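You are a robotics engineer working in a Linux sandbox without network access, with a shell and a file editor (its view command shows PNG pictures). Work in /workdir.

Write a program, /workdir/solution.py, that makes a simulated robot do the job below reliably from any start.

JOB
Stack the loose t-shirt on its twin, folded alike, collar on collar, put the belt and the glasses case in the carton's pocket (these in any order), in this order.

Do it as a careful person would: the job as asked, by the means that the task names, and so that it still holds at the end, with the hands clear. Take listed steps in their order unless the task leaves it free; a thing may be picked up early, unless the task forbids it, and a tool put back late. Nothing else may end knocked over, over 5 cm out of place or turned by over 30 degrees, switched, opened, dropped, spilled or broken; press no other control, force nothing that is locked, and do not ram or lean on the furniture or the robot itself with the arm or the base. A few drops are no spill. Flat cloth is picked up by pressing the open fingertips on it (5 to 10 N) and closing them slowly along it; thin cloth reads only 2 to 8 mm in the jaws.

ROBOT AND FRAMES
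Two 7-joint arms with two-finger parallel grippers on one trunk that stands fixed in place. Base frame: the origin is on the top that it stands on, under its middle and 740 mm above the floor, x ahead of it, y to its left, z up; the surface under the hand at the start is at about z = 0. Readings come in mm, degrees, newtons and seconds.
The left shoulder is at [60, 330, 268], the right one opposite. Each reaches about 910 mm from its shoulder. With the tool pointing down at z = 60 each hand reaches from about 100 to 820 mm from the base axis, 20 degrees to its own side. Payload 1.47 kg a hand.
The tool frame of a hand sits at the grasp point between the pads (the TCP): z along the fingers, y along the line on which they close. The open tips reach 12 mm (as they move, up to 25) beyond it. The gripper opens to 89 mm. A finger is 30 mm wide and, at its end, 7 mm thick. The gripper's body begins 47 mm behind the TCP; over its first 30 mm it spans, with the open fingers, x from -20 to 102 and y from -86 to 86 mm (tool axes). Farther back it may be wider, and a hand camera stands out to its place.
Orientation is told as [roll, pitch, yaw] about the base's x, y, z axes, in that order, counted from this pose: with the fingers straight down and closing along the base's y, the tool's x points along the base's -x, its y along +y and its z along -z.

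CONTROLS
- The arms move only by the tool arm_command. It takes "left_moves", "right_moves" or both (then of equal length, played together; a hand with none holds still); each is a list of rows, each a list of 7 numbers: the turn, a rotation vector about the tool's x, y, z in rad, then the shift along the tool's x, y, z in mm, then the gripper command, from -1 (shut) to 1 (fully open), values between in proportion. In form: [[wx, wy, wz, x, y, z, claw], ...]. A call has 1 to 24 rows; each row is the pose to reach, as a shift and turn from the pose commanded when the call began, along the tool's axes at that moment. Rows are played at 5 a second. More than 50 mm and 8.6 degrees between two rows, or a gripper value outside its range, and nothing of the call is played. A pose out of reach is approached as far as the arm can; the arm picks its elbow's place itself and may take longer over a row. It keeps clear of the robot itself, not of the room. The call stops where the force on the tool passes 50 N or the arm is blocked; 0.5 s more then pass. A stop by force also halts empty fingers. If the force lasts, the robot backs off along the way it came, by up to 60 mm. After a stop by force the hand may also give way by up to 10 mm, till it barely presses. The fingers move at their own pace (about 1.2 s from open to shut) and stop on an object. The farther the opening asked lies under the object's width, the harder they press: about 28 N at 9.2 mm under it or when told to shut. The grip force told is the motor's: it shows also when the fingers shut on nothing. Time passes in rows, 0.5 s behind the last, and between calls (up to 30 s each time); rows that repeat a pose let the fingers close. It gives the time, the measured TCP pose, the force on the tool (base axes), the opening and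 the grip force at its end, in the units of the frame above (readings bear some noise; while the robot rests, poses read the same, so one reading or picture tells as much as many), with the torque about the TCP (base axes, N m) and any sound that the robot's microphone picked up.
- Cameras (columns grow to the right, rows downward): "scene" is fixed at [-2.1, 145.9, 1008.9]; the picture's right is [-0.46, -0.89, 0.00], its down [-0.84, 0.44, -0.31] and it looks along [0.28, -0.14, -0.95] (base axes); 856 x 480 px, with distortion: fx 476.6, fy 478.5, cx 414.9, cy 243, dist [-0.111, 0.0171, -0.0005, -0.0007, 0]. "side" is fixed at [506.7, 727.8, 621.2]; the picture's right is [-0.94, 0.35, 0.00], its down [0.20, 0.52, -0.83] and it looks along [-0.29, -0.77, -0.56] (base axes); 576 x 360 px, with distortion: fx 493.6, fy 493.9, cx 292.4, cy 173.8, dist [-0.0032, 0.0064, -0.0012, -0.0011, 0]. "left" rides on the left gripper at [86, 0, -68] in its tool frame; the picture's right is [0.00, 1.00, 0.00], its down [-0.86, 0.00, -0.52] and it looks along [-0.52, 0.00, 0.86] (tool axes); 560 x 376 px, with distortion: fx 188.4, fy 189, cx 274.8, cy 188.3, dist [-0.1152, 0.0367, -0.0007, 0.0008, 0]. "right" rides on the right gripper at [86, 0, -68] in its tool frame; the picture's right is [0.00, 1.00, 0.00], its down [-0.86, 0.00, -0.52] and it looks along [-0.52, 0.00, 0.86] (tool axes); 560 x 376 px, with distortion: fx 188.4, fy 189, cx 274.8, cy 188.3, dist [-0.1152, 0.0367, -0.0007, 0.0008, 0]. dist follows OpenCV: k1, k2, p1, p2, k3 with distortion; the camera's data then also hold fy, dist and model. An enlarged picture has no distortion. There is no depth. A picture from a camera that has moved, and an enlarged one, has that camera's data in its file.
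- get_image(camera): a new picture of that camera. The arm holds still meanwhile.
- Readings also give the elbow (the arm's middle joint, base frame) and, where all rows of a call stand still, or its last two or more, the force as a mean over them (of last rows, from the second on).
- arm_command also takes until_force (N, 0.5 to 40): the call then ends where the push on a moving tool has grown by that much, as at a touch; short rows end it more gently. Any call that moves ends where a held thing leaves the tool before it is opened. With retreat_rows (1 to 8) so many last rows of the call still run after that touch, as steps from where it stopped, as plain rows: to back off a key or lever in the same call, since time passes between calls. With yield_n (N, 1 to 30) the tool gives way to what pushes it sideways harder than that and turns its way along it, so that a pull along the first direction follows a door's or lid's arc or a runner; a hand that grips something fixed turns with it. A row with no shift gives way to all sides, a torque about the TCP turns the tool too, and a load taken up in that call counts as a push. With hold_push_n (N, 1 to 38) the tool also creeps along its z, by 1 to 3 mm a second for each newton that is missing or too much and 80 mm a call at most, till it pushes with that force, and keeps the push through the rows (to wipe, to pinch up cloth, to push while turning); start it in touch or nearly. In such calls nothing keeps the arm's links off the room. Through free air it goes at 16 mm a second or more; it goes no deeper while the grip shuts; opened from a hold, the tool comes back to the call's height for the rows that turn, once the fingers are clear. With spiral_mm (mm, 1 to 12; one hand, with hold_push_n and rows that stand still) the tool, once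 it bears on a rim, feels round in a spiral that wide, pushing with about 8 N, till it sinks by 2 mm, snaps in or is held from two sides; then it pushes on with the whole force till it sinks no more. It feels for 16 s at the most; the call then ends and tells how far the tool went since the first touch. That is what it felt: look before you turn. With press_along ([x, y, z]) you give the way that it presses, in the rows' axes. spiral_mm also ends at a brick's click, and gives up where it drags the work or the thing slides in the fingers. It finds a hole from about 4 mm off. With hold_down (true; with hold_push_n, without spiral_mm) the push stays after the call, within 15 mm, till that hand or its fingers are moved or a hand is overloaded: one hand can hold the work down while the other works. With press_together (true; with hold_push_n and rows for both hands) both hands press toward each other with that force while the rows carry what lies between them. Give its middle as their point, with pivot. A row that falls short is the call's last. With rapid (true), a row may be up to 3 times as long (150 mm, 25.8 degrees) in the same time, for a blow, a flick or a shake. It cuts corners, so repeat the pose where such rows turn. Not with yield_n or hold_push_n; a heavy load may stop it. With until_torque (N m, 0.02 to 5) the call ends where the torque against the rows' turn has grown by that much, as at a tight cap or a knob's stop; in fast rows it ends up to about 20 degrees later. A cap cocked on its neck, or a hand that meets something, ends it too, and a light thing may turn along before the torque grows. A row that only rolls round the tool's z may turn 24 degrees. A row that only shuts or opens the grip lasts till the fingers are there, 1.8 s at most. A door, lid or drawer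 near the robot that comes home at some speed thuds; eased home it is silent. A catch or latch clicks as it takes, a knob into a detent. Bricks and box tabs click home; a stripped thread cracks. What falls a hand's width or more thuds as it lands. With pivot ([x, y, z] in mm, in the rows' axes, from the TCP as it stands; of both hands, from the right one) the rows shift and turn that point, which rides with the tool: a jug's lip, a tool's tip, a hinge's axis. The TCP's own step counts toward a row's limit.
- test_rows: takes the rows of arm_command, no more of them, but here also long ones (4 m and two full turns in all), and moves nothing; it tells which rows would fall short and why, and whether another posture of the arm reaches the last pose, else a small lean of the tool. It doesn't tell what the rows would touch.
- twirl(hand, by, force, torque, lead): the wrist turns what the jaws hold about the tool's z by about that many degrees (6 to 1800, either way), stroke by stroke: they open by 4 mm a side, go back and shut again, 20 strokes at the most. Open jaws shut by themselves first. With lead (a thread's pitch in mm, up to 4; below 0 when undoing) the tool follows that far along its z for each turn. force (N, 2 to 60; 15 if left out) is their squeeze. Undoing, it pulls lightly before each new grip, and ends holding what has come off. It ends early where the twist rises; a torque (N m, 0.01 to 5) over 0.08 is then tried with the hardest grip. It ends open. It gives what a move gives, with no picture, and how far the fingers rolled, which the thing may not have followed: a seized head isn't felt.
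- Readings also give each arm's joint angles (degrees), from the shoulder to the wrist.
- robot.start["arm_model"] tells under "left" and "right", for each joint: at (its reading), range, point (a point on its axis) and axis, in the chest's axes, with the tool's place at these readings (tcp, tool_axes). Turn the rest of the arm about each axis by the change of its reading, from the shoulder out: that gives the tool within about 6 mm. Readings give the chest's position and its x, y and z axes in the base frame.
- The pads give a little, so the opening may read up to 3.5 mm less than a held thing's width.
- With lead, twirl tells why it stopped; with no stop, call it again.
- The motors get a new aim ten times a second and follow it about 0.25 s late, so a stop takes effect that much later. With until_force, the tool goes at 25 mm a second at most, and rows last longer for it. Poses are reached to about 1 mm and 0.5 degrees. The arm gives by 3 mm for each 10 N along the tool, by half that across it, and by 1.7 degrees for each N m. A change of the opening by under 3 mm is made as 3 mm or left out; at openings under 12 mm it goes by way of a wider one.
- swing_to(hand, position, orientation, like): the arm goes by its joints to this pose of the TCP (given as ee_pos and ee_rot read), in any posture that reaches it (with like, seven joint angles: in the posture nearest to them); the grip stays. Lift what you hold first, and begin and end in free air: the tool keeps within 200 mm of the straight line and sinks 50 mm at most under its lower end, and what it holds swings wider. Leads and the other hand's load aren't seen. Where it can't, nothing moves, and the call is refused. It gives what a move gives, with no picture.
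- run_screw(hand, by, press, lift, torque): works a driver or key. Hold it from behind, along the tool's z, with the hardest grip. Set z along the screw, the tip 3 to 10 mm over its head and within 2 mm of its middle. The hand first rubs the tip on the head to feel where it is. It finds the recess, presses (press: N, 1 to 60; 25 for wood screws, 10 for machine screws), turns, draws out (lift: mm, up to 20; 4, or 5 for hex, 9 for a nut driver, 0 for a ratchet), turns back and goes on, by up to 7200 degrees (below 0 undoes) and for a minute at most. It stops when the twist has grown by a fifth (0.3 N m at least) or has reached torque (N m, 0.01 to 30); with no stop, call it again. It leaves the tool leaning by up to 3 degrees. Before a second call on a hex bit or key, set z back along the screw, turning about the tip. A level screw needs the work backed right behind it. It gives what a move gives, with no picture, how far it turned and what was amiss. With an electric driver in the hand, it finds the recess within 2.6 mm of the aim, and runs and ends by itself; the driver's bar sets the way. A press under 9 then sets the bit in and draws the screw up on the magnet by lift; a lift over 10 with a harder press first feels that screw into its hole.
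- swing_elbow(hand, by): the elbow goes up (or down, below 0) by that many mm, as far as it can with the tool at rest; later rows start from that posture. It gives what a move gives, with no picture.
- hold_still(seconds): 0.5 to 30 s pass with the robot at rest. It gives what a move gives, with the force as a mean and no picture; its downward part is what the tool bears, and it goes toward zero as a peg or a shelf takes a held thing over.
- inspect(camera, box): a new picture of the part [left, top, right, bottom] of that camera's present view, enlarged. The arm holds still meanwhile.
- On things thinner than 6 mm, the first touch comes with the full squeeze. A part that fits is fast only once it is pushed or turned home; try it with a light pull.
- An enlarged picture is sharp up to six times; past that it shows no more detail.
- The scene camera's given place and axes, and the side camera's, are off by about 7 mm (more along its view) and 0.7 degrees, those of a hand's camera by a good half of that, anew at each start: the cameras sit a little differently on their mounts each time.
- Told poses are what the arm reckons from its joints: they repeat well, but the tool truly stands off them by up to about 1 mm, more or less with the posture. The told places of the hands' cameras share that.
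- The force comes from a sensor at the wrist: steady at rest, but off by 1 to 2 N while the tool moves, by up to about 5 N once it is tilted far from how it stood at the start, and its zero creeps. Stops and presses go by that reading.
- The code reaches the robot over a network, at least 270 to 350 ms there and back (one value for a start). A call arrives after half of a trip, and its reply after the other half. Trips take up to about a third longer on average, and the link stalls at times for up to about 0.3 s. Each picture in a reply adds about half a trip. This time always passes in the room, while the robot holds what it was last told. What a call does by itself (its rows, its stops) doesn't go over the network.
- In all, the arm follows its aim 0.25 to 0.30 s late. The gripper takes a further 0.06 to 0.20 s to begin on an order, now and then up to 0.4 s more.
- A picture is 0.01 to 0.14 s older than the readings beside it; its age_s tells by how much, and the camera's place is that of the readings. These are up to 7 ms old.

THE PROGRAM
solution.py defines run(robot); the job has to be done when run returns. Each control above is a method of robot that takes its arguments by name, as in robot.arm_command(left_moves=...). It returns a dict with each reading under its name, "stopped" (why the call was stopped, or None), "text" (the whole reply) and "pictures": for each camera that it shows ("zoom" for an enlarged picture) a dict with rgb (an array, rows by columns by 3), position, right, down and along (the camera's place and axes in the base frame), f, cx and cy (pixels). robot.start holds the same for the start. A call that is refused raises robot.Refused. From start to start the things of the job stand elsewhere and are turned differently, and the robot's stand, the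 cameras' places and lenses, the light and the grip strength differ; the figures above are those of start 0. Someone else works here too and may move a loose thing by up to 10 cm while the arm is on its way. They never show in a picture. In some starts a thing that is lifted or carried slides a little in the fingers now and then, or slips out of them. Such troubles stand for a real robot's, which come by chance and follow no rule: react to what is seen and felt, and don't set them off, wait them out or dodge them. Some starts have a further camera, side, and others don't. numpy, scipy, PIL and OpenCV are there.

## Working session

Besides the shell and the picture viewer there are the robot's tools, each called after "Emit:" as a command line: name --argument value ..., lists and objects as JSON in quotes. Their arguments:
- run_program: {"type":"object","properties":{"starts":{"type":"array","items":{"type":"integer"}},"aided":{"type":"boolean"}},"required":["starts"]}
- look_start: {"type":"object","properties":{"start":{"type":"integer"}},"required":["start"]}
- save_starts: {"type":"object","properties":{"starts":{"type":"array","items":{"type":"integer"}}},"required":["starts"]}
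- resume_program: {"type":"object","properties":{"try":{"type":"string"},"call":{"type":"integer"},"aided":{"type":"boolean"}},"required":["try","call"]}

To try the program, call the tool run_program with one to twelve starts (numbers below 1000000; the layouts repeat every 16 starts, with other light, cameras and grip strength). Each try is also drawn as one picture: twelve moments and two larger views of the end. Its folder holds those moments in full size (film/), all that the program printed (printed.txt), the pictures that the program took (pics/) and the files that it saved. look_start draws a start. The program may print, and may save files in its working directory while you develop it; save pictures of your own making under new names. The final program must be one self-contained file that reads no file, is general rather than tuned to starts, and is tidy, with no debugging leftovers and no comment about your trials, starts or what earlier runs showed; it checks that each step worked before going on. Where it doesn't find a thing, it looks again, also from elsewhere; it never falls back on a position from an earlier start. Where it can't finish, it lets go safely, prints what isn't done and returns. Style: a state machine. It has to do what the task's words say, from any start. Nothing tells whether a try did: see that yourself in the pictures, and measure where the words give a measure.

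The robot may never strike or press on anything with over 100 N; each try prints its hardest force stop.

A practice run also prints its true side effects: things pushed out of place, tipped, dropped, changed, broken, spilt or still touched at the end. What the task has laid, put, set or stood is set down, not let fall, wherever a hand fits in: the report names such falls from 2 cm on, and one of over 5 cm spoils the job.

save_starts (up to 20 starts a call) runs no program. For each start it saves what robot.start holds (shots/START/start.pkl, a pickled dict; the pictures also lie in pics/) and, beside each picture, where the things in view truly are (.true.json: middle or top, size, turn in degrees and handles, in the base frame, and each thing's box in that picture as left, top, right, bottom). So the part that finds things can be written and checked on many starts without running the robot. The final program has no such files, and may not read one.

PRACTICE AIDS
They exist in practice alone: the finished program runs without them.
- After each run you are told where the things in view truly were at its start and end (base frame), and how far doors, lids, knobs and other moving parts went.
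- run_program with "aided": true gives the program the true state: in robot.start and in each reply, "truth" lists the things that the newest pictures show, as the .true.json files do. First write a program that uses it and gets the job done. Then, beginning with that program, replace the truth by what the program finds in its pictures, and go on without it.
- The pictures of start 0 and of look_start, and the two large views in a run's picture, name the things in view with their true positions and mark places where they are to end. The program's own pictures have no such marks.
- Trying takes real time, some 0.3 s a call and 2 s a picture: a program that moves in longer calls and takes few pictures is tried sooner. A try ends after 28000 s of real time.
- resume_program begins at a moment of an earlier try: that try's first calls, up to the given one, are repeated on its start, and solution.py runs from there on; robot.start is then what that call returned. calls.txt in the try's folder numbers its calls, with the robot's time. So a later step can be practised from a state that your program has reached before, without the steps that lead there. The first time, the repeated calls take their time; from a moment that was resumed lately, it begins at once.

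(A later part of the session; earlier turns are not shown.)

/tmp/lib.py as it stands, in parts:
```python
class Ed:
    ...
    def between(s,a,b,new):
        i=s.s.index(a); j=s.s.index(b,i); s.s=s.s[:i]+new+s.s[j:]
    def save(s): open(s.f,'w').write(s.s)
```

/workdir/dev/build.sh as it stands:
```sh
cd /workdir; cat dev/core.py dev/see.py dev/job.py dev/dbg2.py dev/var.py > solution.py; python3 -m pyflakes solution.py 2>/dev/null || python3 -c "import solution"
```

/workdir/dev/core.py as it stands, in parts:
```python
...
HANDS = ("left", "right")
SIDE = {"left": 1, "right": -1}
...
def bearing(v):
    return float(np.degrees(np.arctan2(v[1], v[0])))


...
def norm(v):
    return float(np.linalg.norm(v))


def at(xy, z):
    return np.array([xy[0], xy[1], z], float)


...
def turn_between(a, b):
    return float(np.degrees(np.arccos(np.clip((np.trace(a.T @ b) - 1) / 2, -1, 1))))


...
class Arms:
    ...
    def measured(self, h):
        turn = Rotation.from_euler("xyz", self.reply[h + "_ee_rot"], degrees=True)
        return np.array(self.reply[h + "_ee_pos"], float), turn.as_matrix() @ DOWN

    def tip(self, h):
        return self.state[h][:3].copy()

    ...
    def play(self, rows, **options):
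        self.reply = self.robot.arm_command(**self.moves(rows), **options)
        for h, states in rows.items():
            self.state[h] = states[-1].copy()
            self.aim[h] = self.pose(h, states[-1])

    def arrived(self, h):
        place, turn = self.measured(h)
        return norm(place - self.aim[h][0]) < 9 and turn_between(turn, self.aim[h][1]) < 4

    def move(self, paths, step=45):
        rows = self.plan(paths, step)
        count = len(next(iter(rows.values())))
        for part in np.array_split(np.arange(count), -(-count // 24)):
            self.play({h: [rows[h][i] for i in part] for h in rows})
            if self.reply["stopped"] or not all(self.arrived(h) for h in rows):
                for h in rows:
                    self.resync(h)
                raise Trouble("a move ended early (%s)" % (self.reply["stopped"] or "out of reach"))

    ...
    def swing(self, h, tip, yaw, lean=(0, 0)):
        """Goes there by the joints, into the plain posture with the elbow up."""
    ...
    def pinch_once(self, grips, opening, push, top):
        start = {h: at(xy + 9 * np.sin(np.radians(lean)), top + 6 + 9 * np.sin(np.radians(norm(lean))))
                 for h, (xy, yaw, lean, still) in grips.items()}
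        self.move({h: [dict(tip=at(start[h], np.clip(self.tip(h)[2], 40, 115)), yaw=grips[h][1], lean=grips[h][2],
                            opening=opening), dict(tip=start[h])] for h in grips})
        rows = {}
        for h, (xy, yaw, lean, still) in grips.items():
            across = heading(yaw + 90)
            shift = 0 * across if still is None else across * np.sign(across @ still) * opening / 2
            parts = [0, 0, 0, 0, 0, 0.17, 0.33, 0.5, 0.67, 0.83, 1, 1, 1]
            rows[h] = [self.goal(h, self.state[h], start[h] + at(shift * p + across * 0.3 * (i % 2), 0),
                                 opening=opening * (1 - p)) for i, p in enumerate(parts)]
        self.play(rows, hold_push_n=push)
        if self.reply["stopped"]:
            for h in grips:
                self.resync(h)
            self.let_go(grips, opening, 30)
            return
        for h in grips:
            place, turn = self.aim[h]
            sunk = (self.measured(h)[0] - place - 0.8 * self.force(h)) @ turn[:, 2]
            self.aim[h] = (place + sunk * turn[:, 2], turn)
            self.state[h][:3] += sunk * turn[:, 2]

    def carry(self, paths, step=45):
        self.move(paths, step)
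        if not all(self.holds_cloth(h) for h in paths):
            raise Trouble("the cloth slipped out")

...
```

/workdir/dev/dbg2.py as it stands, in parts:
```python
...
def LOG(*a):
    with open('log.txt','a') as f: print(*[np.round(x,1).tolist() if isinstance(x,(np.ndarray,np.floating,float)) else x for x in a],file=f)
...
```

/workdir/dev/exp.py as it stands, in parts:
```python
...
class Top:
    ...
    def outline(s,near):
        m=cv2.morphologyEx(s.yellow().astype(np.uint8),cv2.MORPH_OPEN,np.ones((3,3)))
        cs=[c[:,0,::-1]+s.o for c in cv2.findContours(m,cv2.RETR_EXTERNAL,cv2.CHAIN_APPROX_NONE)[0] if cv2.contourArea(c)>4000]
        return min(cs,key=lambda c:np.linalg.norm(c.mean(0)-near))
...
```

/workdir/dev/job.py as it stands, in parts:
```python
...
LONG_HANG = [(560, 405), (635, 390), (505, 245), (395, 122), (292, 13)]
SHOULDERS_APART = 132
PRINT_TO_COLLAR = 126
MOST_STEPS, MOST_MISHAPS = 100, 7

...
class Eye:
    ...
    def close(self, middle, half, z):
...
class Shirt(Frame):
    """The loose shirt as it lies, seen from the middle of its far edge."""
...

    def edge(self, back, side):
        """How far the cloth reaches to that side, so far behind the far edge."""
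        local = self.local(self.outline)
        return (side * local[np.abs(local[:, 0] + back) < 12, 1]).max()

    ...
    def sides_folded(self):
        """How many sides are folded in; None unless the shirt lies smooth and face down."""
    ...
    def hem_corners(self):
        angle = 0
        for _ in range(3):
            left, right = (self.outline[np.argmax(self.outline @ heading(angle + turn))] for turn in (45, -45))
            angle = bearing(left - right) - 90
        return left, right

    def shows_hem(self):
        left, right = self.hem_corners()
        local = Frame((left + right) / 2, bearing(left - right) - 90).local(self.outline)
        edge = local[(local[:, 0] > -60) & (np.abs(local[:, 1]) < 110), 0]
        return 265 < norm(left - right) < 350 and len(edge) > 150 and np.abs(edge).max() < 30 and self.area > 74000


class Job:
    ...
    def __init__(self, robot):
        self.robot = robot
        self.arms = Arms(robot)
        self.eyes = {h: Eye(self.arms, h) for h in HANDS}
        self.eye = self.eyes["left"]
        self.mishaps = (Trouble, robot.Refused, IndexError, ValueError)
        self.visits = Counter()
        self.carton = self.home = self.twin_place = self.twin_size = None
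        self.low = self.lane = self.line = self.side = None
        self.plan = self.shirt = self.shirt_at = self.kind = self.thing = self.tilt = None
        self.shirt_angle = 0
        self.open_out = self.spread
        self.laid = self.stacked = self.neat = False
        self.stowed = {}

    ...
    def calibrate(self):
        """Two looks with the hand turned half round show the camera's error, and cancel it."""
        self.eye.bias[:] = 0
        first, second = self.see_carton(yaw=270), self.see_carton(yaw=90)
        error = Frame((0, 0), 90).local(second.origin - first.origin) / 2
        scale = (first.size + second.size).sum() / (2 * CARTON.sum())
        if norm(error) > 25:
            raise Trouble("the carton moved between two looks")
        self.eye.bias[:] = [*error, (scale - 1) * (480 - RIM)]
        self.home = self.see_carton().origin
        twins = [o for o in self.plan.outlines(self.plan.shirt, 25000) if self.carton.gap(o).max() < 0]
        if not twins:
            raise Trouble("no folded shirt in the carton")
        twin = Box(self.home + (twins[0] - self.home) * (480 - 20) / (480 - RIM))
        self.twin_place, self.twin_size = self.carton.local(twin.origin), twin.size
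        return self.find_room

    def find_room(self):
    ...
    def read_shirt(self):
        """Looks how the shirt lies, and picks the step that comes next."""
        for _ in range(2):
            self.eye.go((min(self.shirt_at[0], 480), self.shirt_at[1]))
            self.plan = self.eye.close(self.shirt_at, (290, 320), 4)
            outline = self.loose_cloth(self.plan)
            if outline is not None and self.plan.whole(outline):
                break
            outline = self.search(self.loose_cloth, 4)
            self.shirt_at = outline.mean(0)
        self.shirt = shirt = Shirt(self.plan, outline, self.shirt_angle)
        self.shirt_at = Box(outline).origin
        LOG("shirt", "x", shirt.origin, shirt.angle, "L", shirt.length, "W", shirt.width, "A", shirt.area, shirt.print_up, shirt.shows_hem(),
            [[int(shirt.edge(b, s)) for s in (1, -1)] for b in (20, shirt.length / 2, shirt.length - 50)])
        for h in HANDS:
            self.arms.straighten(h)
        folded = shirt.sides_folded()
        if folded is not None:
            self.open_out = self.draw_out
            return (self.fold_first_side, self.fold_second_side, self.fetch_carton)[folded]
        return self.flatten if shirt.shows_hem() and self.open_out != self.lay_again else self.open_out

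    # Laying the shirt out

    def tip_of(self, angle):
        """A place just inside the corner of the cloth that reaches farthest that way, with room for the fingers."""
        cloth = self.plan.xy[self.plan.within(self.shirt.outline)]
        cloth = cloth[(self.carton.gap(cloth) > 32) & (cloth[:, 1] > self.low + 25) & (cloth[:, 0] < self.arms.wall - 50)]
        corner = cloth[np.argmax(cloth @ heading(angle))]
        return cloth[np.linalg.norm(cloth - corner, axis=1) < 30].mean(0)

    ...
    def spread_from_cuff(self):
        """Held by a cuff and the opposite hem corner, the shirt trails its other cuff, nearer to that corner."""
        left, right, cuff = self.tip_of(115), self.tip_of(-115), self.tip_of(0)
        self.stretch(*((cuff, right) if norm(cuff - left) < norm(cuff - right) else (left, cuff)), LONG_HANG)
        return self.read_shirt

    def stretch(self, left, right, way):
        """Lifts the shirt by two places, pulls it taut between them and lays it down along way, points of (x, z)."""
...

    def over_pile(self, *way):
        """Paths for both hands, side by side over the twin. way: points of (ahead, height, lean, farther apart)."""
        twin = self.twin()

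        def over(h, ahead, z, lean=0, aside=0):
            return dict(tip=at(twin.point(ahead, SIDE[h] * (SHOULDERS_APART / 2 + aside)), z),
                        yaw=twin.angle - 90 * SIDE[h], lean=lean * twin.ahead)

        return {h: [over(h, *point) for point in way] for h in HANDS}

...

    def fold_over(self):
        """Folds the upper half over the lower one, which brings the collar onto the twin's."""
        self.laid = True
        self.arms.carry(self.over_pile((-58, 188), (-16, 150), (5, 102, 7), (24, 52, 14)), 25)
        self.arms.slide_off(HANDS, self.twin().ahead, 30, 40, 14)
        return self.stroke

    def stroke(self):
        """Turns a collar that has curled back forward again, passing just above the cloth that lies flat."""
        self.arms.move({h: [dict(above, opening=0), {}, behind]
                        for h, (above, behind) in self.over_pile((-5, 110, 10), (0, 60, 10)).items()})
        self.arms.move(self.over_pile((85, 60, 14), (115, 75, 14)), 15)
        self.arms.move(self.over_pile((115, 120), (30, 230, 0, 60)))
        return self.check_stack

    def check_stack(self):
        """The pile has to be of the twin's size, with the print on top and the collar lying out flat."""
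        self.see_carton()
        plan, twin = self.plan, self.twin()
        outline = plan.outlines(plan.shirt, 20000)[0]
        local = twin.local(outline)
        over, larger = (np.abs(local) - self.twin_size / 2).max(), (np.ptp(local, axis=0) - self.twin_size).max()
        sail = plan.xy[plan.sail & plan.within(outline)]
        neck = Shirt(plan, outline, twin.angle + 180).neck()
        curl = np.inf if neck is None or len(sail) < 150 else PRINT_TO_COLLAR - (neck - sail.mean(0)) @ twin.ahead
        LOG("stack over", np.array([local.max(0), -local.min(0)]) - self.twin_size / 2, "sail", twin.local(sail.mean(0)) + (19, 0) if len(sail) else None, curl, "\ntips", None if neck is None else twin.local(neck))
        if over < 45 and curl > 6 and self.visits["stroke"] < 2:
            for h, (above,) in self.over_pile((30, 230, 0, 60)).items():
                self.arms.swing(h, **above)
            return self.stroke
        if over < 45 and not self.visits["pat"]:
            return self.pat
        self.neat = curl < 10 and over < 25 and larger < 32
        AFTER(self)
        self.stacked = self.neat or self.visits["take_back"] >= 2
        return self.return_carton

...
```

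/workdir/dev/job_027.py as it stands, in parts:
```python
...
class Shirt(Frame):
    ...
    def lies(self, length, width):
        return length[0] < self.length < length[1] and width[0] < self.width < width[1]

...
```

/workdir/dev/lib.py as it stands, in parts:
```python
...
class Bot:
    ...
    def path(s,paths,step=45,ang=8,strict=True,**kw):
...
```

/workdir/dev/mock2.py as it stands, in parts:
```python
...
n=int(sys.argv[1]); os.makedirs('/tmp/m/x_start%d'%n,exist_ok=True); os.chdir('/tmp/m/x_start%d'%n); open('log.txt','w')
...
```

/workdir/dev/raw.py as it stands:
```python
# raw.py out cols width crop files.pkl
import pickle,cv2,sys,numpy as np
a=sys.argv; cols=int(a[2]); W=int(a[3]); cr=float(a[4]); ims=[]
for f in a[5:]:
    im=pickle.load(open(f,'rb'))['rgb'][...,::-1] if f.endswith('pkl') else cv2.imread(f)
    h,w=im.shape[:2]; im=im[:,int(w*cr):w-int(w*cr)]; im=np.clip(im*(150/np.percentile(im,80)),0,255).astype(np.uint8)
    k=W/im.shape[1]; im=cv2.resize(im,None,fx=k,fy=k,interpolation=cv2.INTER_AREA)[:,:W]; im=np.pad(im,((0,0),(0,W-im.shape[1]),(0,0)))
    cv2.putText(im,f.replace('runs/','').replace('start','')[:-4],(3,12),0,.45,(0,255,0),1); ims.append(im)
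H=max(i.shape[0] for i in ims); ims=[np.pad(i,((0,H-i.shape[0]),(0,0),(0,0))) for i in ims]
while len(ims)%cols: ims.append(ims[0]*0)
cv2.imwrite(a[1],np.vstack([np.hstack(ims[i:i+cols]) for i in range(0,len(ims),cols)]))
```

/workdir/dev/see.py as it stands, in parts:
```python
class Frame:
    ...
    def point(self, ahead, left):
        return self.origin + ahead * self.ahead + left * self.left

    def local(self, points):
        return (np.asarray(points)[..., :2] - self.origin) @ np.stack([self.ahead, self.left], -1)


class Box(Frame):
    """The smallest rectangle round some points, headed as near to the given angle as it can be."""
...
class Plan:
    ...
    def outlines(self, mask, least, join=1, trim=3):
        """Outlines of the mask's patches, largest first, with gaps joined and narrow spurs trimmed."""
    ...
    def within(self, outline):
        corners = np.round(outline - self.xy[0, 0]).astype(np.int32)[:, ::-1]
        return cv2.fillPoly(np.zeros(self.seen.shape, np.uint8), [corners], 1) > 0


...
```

```bash
cd /workdir; cp dev/job.py dev/job_031.py; cp dev/core.py dev/core_031.py; python3 - <<'E'
import sys; sys.path.insert(0,'dev'); from edlib import Ed
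e=Ed('dev/core.py')
e.rep('''        place, turn = self.measured(h)
        return norm(place - self.aim[h][0]) < 9 and turn_between(turn, self.aim[h][1]) < 4

    def move(self, paths, step=45):''','''        place, turn = self.measured(h)
        slack = 1 if "out of reach" in self.reply["text"] else 2
        return norm(place - self.aim[h][0]) < 9 * slack and turn_between(turn, self.aim[h][1]) < 4 * slack

    def move(self, paths, step=45, **options):''')
e.rep("self.play({h: [rows[h][i] for i in part] for h in rows})","self.play({h: [rows[h][i] for i in part] for h in rows}, **options)")
e.rep('''        self.move({h: [dict(tip=at(start[h], np.clip(self.tip(h)[2], 40, 115)), yaw=grips[h][1], lean=grips[h][2],
                            opening=opening), dict(tip=start[h])] for h in grips})
''','''        self.move({h: [dict(tip=at(start[h], np.clip(self.tip(h)[2], top + 52, 115)), yaw=grips[h][1],
                            lean=grips[h][2], opening=opening), dict(tip=at(start[h], top + 52))] for h in grips})
        self.move({h: [dict(tip=start[h])] for h in grips}, 12, until_force=15)
''')
e.save()
e=Ed('dev/job.py')
e.rep("MOST_STEPS, MOST_MISHAPS = 100, 7","MOST_STEPS, MOST_MISHAPS = 120, 10")
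e.rep("self.twin_place = self.twin_size = None","self.twin_place = self.twin_size = self.sail_area = None")
e.rep("        self.shirt_angle = 0\n","        self.shirt_angle = self.unchanged = 0\n")
e.rep('''self.carton.local(twin.origin), twin.size
''','''self.carton.local(twin.origin), twin.size
        self.sail_area = (self.plan.sail & self.plan.within(twins[0])).sum()
''')
e.rep('''        self.shirt = shirt = Shirt(self.plan, outline, self.shirt_angle)
        self.shirt_at = Box(outline).origin
''','''        shirt = Shirt(self.plan, outline, self.shirt_angle)
        self.unchanged = self.unchanged + 1 if self.shirt is not None and shirt.lies_like(self.shirt) else 0
        self.shirt, self.shirt_at = shirt, Box(outline).origin
''')
e.between("        folded = shirt.sides_folded()\n","    # Laying the shirt out",'''        return self.next_for_shirt()

    def next_for_shirt(self):
        """The step that suits the shirt best; one that changes nothing, time after time, gives way to the next best."""
        steps, folded = [], self.shirt.sides_folded()
        if folded is not None:
            self.open_out = self.draw_out
            steps.append((self.fold_first_side, self.fold_second_side, self.fetch_carton)[folded])
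        if self.shirt.shows_hem() and self.open_out != self.lay_again:
            steps.append(self.flatten)
        steps += [self.open_out, self.spread if self.open_out == self.draw_out else self.draw_out]
        return steps[self.unchanged // 3 % len(steps)]

''')
e.rep('"""Looks how the shirt lies, and picks the step that comes next."""','"""Looks how the shirt lies."""')
e.rep('''    def edge(self, back, side):''','''    def lies_like(self, other):
        return norm(self.outline.mean(0) - other.outline.mean(0)) < 12 and abs(self.area / other.area - 1) < 0.06

    def edge(self, back, side):''')
e.rep('''        self.stretch(*((cuff, right) if norm(cuff - left) < norm(cuff - right) else (left, cuff)), LONG_HANG)
''','''        if not self.shirt.ends_broad():
            left, right = (cuff, right) if norm(cuff - left) < norm(cuff - right) else (left, cuff)
        self.stretch(left, right, LONG_HANG)
''')
e.rep('''    def shows_hem(self):''','''    def ends_broad(self):
        left, right = self.hem_corners()
        return norm(left - right) > 220 and abs(bearing(left - right) - 90) < 25 and self.area > 78000

    def shows_hem(self):''')
e.between("    def over_pile(self, *way):","    def fold_over(self):",'''    def over_pile(self, *way, toe=0, apart=SHOULDERS_APART):
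        """Paths for both hands, side by side over the twin. way: points of (ahead, height, lean)."""
        twin = self.twin()

        def over(h, ahead, z, lean=0):
            return dict(tip=at(twin.point(ahead, SIDE[h] * apart / 2), z),
                        yaw=twin.angle - SIDE[h] * (90 + toe), lean=lean * twin.ahead)

        return {h: [over(h, *point) for point in way] for h in HANDS}

    def land_strip(self):
        """Trails the strip's lower half onto the twin. A shallow slope and cupping the strip keep its flaps shut."""
        cup = dict(toe=6) if self.visits["land_strip"] == 1 else dict(toe=18, apart=SHOULDERS_APART - 18)
        self.arms.carry(self.over_pile(*[(87, 445)] * 10, **cup), 25)
        way = [(87, 402), (39, 388), (-19, 358), (-70, 320), (-95, 288), (-109, 216)]
        self.arms.carry(self.over_pile(*way, **cup), 25)
        return self.check_landing

    def check_landing(self):
        """A flap that has fallen open sticks out over the twin's side; then the strip goes up again."""
        twin, reach = self.twin(), 0
        for h in HANDS:
            plan = self.eyes[h].close(twin.point(45, 0), (110, 160), 32)
            ahead, aside = twin.local(plan.outlines(plan.shirt, 5000)[0]).T
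            reach = max(reach, np.abs(aside[ahead > np.where(SIDE[h] * aside > 0, 0, 45)]).max())
        LOG("landing", reach - self.twin_size[1] / 2)
        if reach > self.twin_size[1] / 2 + 14 and self.visits["land_strip"] < 3:
            self.arms.carry(self.over_pile((-50, 300), (50, 400), (87, 445), toe=18))
            return self.land_strip
        return self.fold_over

''')
e.rep("self.arms.move(self.over_pile((115, 120), (30, 230, 0, 60)))","self.arms.move(self.over_pile((115, 120)))\n        self.arms.move(self.over_pile((30, 230), apart=250))")
e.rep("self.over_pile((30, 230, 0, 60)).items()","self.over_pile((30, 230), apart=250).items()")
e.rep("self.neat = curl < 10 and over < 25 and larger < 32","self.neat = curl < 10 and over < 25 and larger < 32 and len(sail) > 0.7 * self.sail_area")
e.rep('"""The pile has to be of the twin\'s size, with the print on top and the collar lying out flat."""','"""The pile has to be of the twin\'s size, with the print smooth on top and the collar lying out flat."""')
e.save()
E
cat > dev/var.py <<'E'
STARTS=list(range(384,396))
def VARIANT(n): return {}
E
sh dev/build.sh; python3 dev/mock2.py 384 2>&1 | tail -3; grep "^==" /tmp/m/x_start384/log.txt | head -30 | tr '\n' ' '
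cat > /tmp/t4.py <<'E'
import sys,glob,re,numpy as np
sys.path.insert(0,'/workdir/dev'); from flap import plan,S
for d in sorted(glob.glob('runs/02[89]_start*')+glob.glob('runs/03[01]_start*')):
    L=open(d+'/log.txt').read()
    for m in re.finditer(r'(p\d+_read_shirt)[^\n]*\nshirt[^\n]*\n(?:\d+ swing[^\n]*\n)*== spread_from_cuff',L):
        P=plan(d+'/'+m[1]+'.pkl'); A=S.Shirt(P,P.outlines(P.shirt,8000)[0],0); l,r=A.hem_corners()
        print(d[-3:],m[1][:4],int(S.norm(l-r)),int(S.bearing(l-r)-90),int(A.area/1000),'BROAD' if A.ends_broad() else '',end='|')
E
python3 /tmp/t4.py
```

```text
264 swing t=455 l[380,440,325] F[0,-1,0] o88.0 j[66,-21,-37,122,-13,76,-146] 
== finish

== survey == calibrate == find_room == read_shirt == spread == read_shirt == flatten == read_shirt == fold_first_side == read_shirt == fold_second_side == read_shirt == fetch_carton == lift_strip == land_strip == check_landing == fold_over == stroke == check_stack == stroke == check_stack == pat == check_stack == return_carton == take_back == read_shirt == recover == return_carton == read_shirt == recover 304 p060 316 17 94 BROAD|305 p063 390 -38 78 |306 p063 458 -36 88 |307 p060 353 -22 86 BROAD|310 p096 313 20 87 BROAD|310 p111 318 21 87 BROAD|311 p104 309 -26 100 |312 p058 320 18 91 BROAD|313 p120 295 29 71 |313 p162 440 -33 75 |315 p060 306 -1 96 BROAD|328 p124 279 7 72 |323 p065 436 -34 82 |326 p104 308 22 70 |329 p130 407 32 85 |330 p110 444 38 86 |331 p185 413 40 89 |337 p077 387 34 85 |352 p166 377 -6 48 |352 p180 305 -3 53 |352 p235 337 -26 54 |352 p275 361 -11 95 BROAD|352 p357 306 5 70 |354 p078 310 2 79 BROAD|354 p142 473 34 82 |354 p185 317 -21 87 BROAD|357 p154 292 19 68 |357 p195 301 6 68 |357 p237 336 -6 97 BROAD|357 p276 310 -24 95 BROAD|357 p328 476 39 94 |360 p136 291 38 85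 |360 p189 375 33 73 |372 p038 261 -11 85 BROAD|
```

```bash
cd /workdir; python3 - <<'E'
import sys; sys.path.insert(0,'dev'); from edlib import Ed
e=Ed('dev/job.py')
e.rep('''        return norm(left - right) > 220 and abs(bearing(left - right) - 90) < 25 and self.area > 78000
''','''        return norm(left - right) > 220 and min(left[0], right[0]) > self.outline[:, 0].min() + 200
''')
e.save()
E
sh dev/build.sh; sed -i "s/int(A.area\/1000),/int(min(l[0],r[0])-A.outline[:,0].min()),/" /tmp/t4.py; python3 /tmp/t4.py; python3 dev/raw.py /tmp/a.png 7 270 0.17 runs/028_start304/p060* runs/028_start307/p060* runs/028_start310/p096* runs/028_start312/p058* runs/028_start315/p060* runs/030_start352/p275* runs/030_start357/p237*
```

```text
304 p060 316 17 215 BROAD|305 p063 390 -38 28 |306 p063 458 -36 31 |307 p060 353 -22 155 |310 p096 313 20 184 |310 p111 318 21 170 |311 p104 309 -26 218 BROAD|312 p058 320 18 206 BROAD|313 p120 295 29 115 |313 p162 440 -33 28 |315 p060 306 -1 256 BROAD|328 p124 279 7 205 BROAD|323 p065 436 -34 18 |326 p104 308 22 109 |329 p130 407 32 83 |330 p110 444 38 19 |331 p185 413 40 42 |337 p077 387 34 75 |352 p166 377 -6 87 |352 p180 305 -3 157 |352 p235 337 -26 42 |352 p275 361 -11 200 |352 p357 306 5 169 |354 p078 310 2 227 BROAD|354 p142 473 34 11 |354 p185 317 -21 195 |357 p154 292 19 137 |357 p195 301 6 150 |357 p237 336 -6 244 BROAD|357 p276 310 -24 191 |357 p328 476 39 13 |360 p136 291 38 123 |360 p189 375 33 71 |372 p038 261 -11 242 BROAD|
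```

View /tmp/a.png

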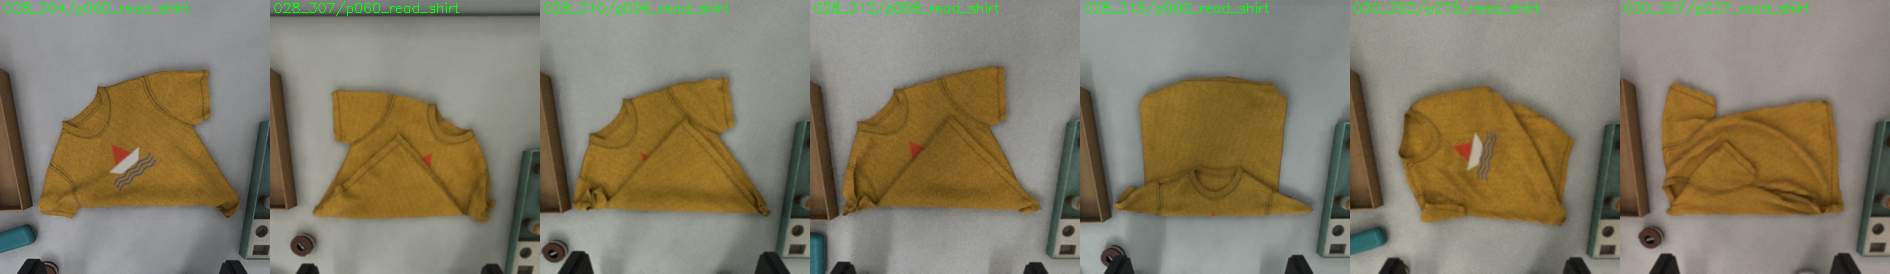

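```bash
cd /workdir; sed -i 's/self.outline\[:, 0\].min() + 200/self.outline[:, 0].min() + 230/' dev/job.py; sh dev/build.sh; python3 dev/mock2.py 392 2>&1 | tail -2
```

```text
== finish
```

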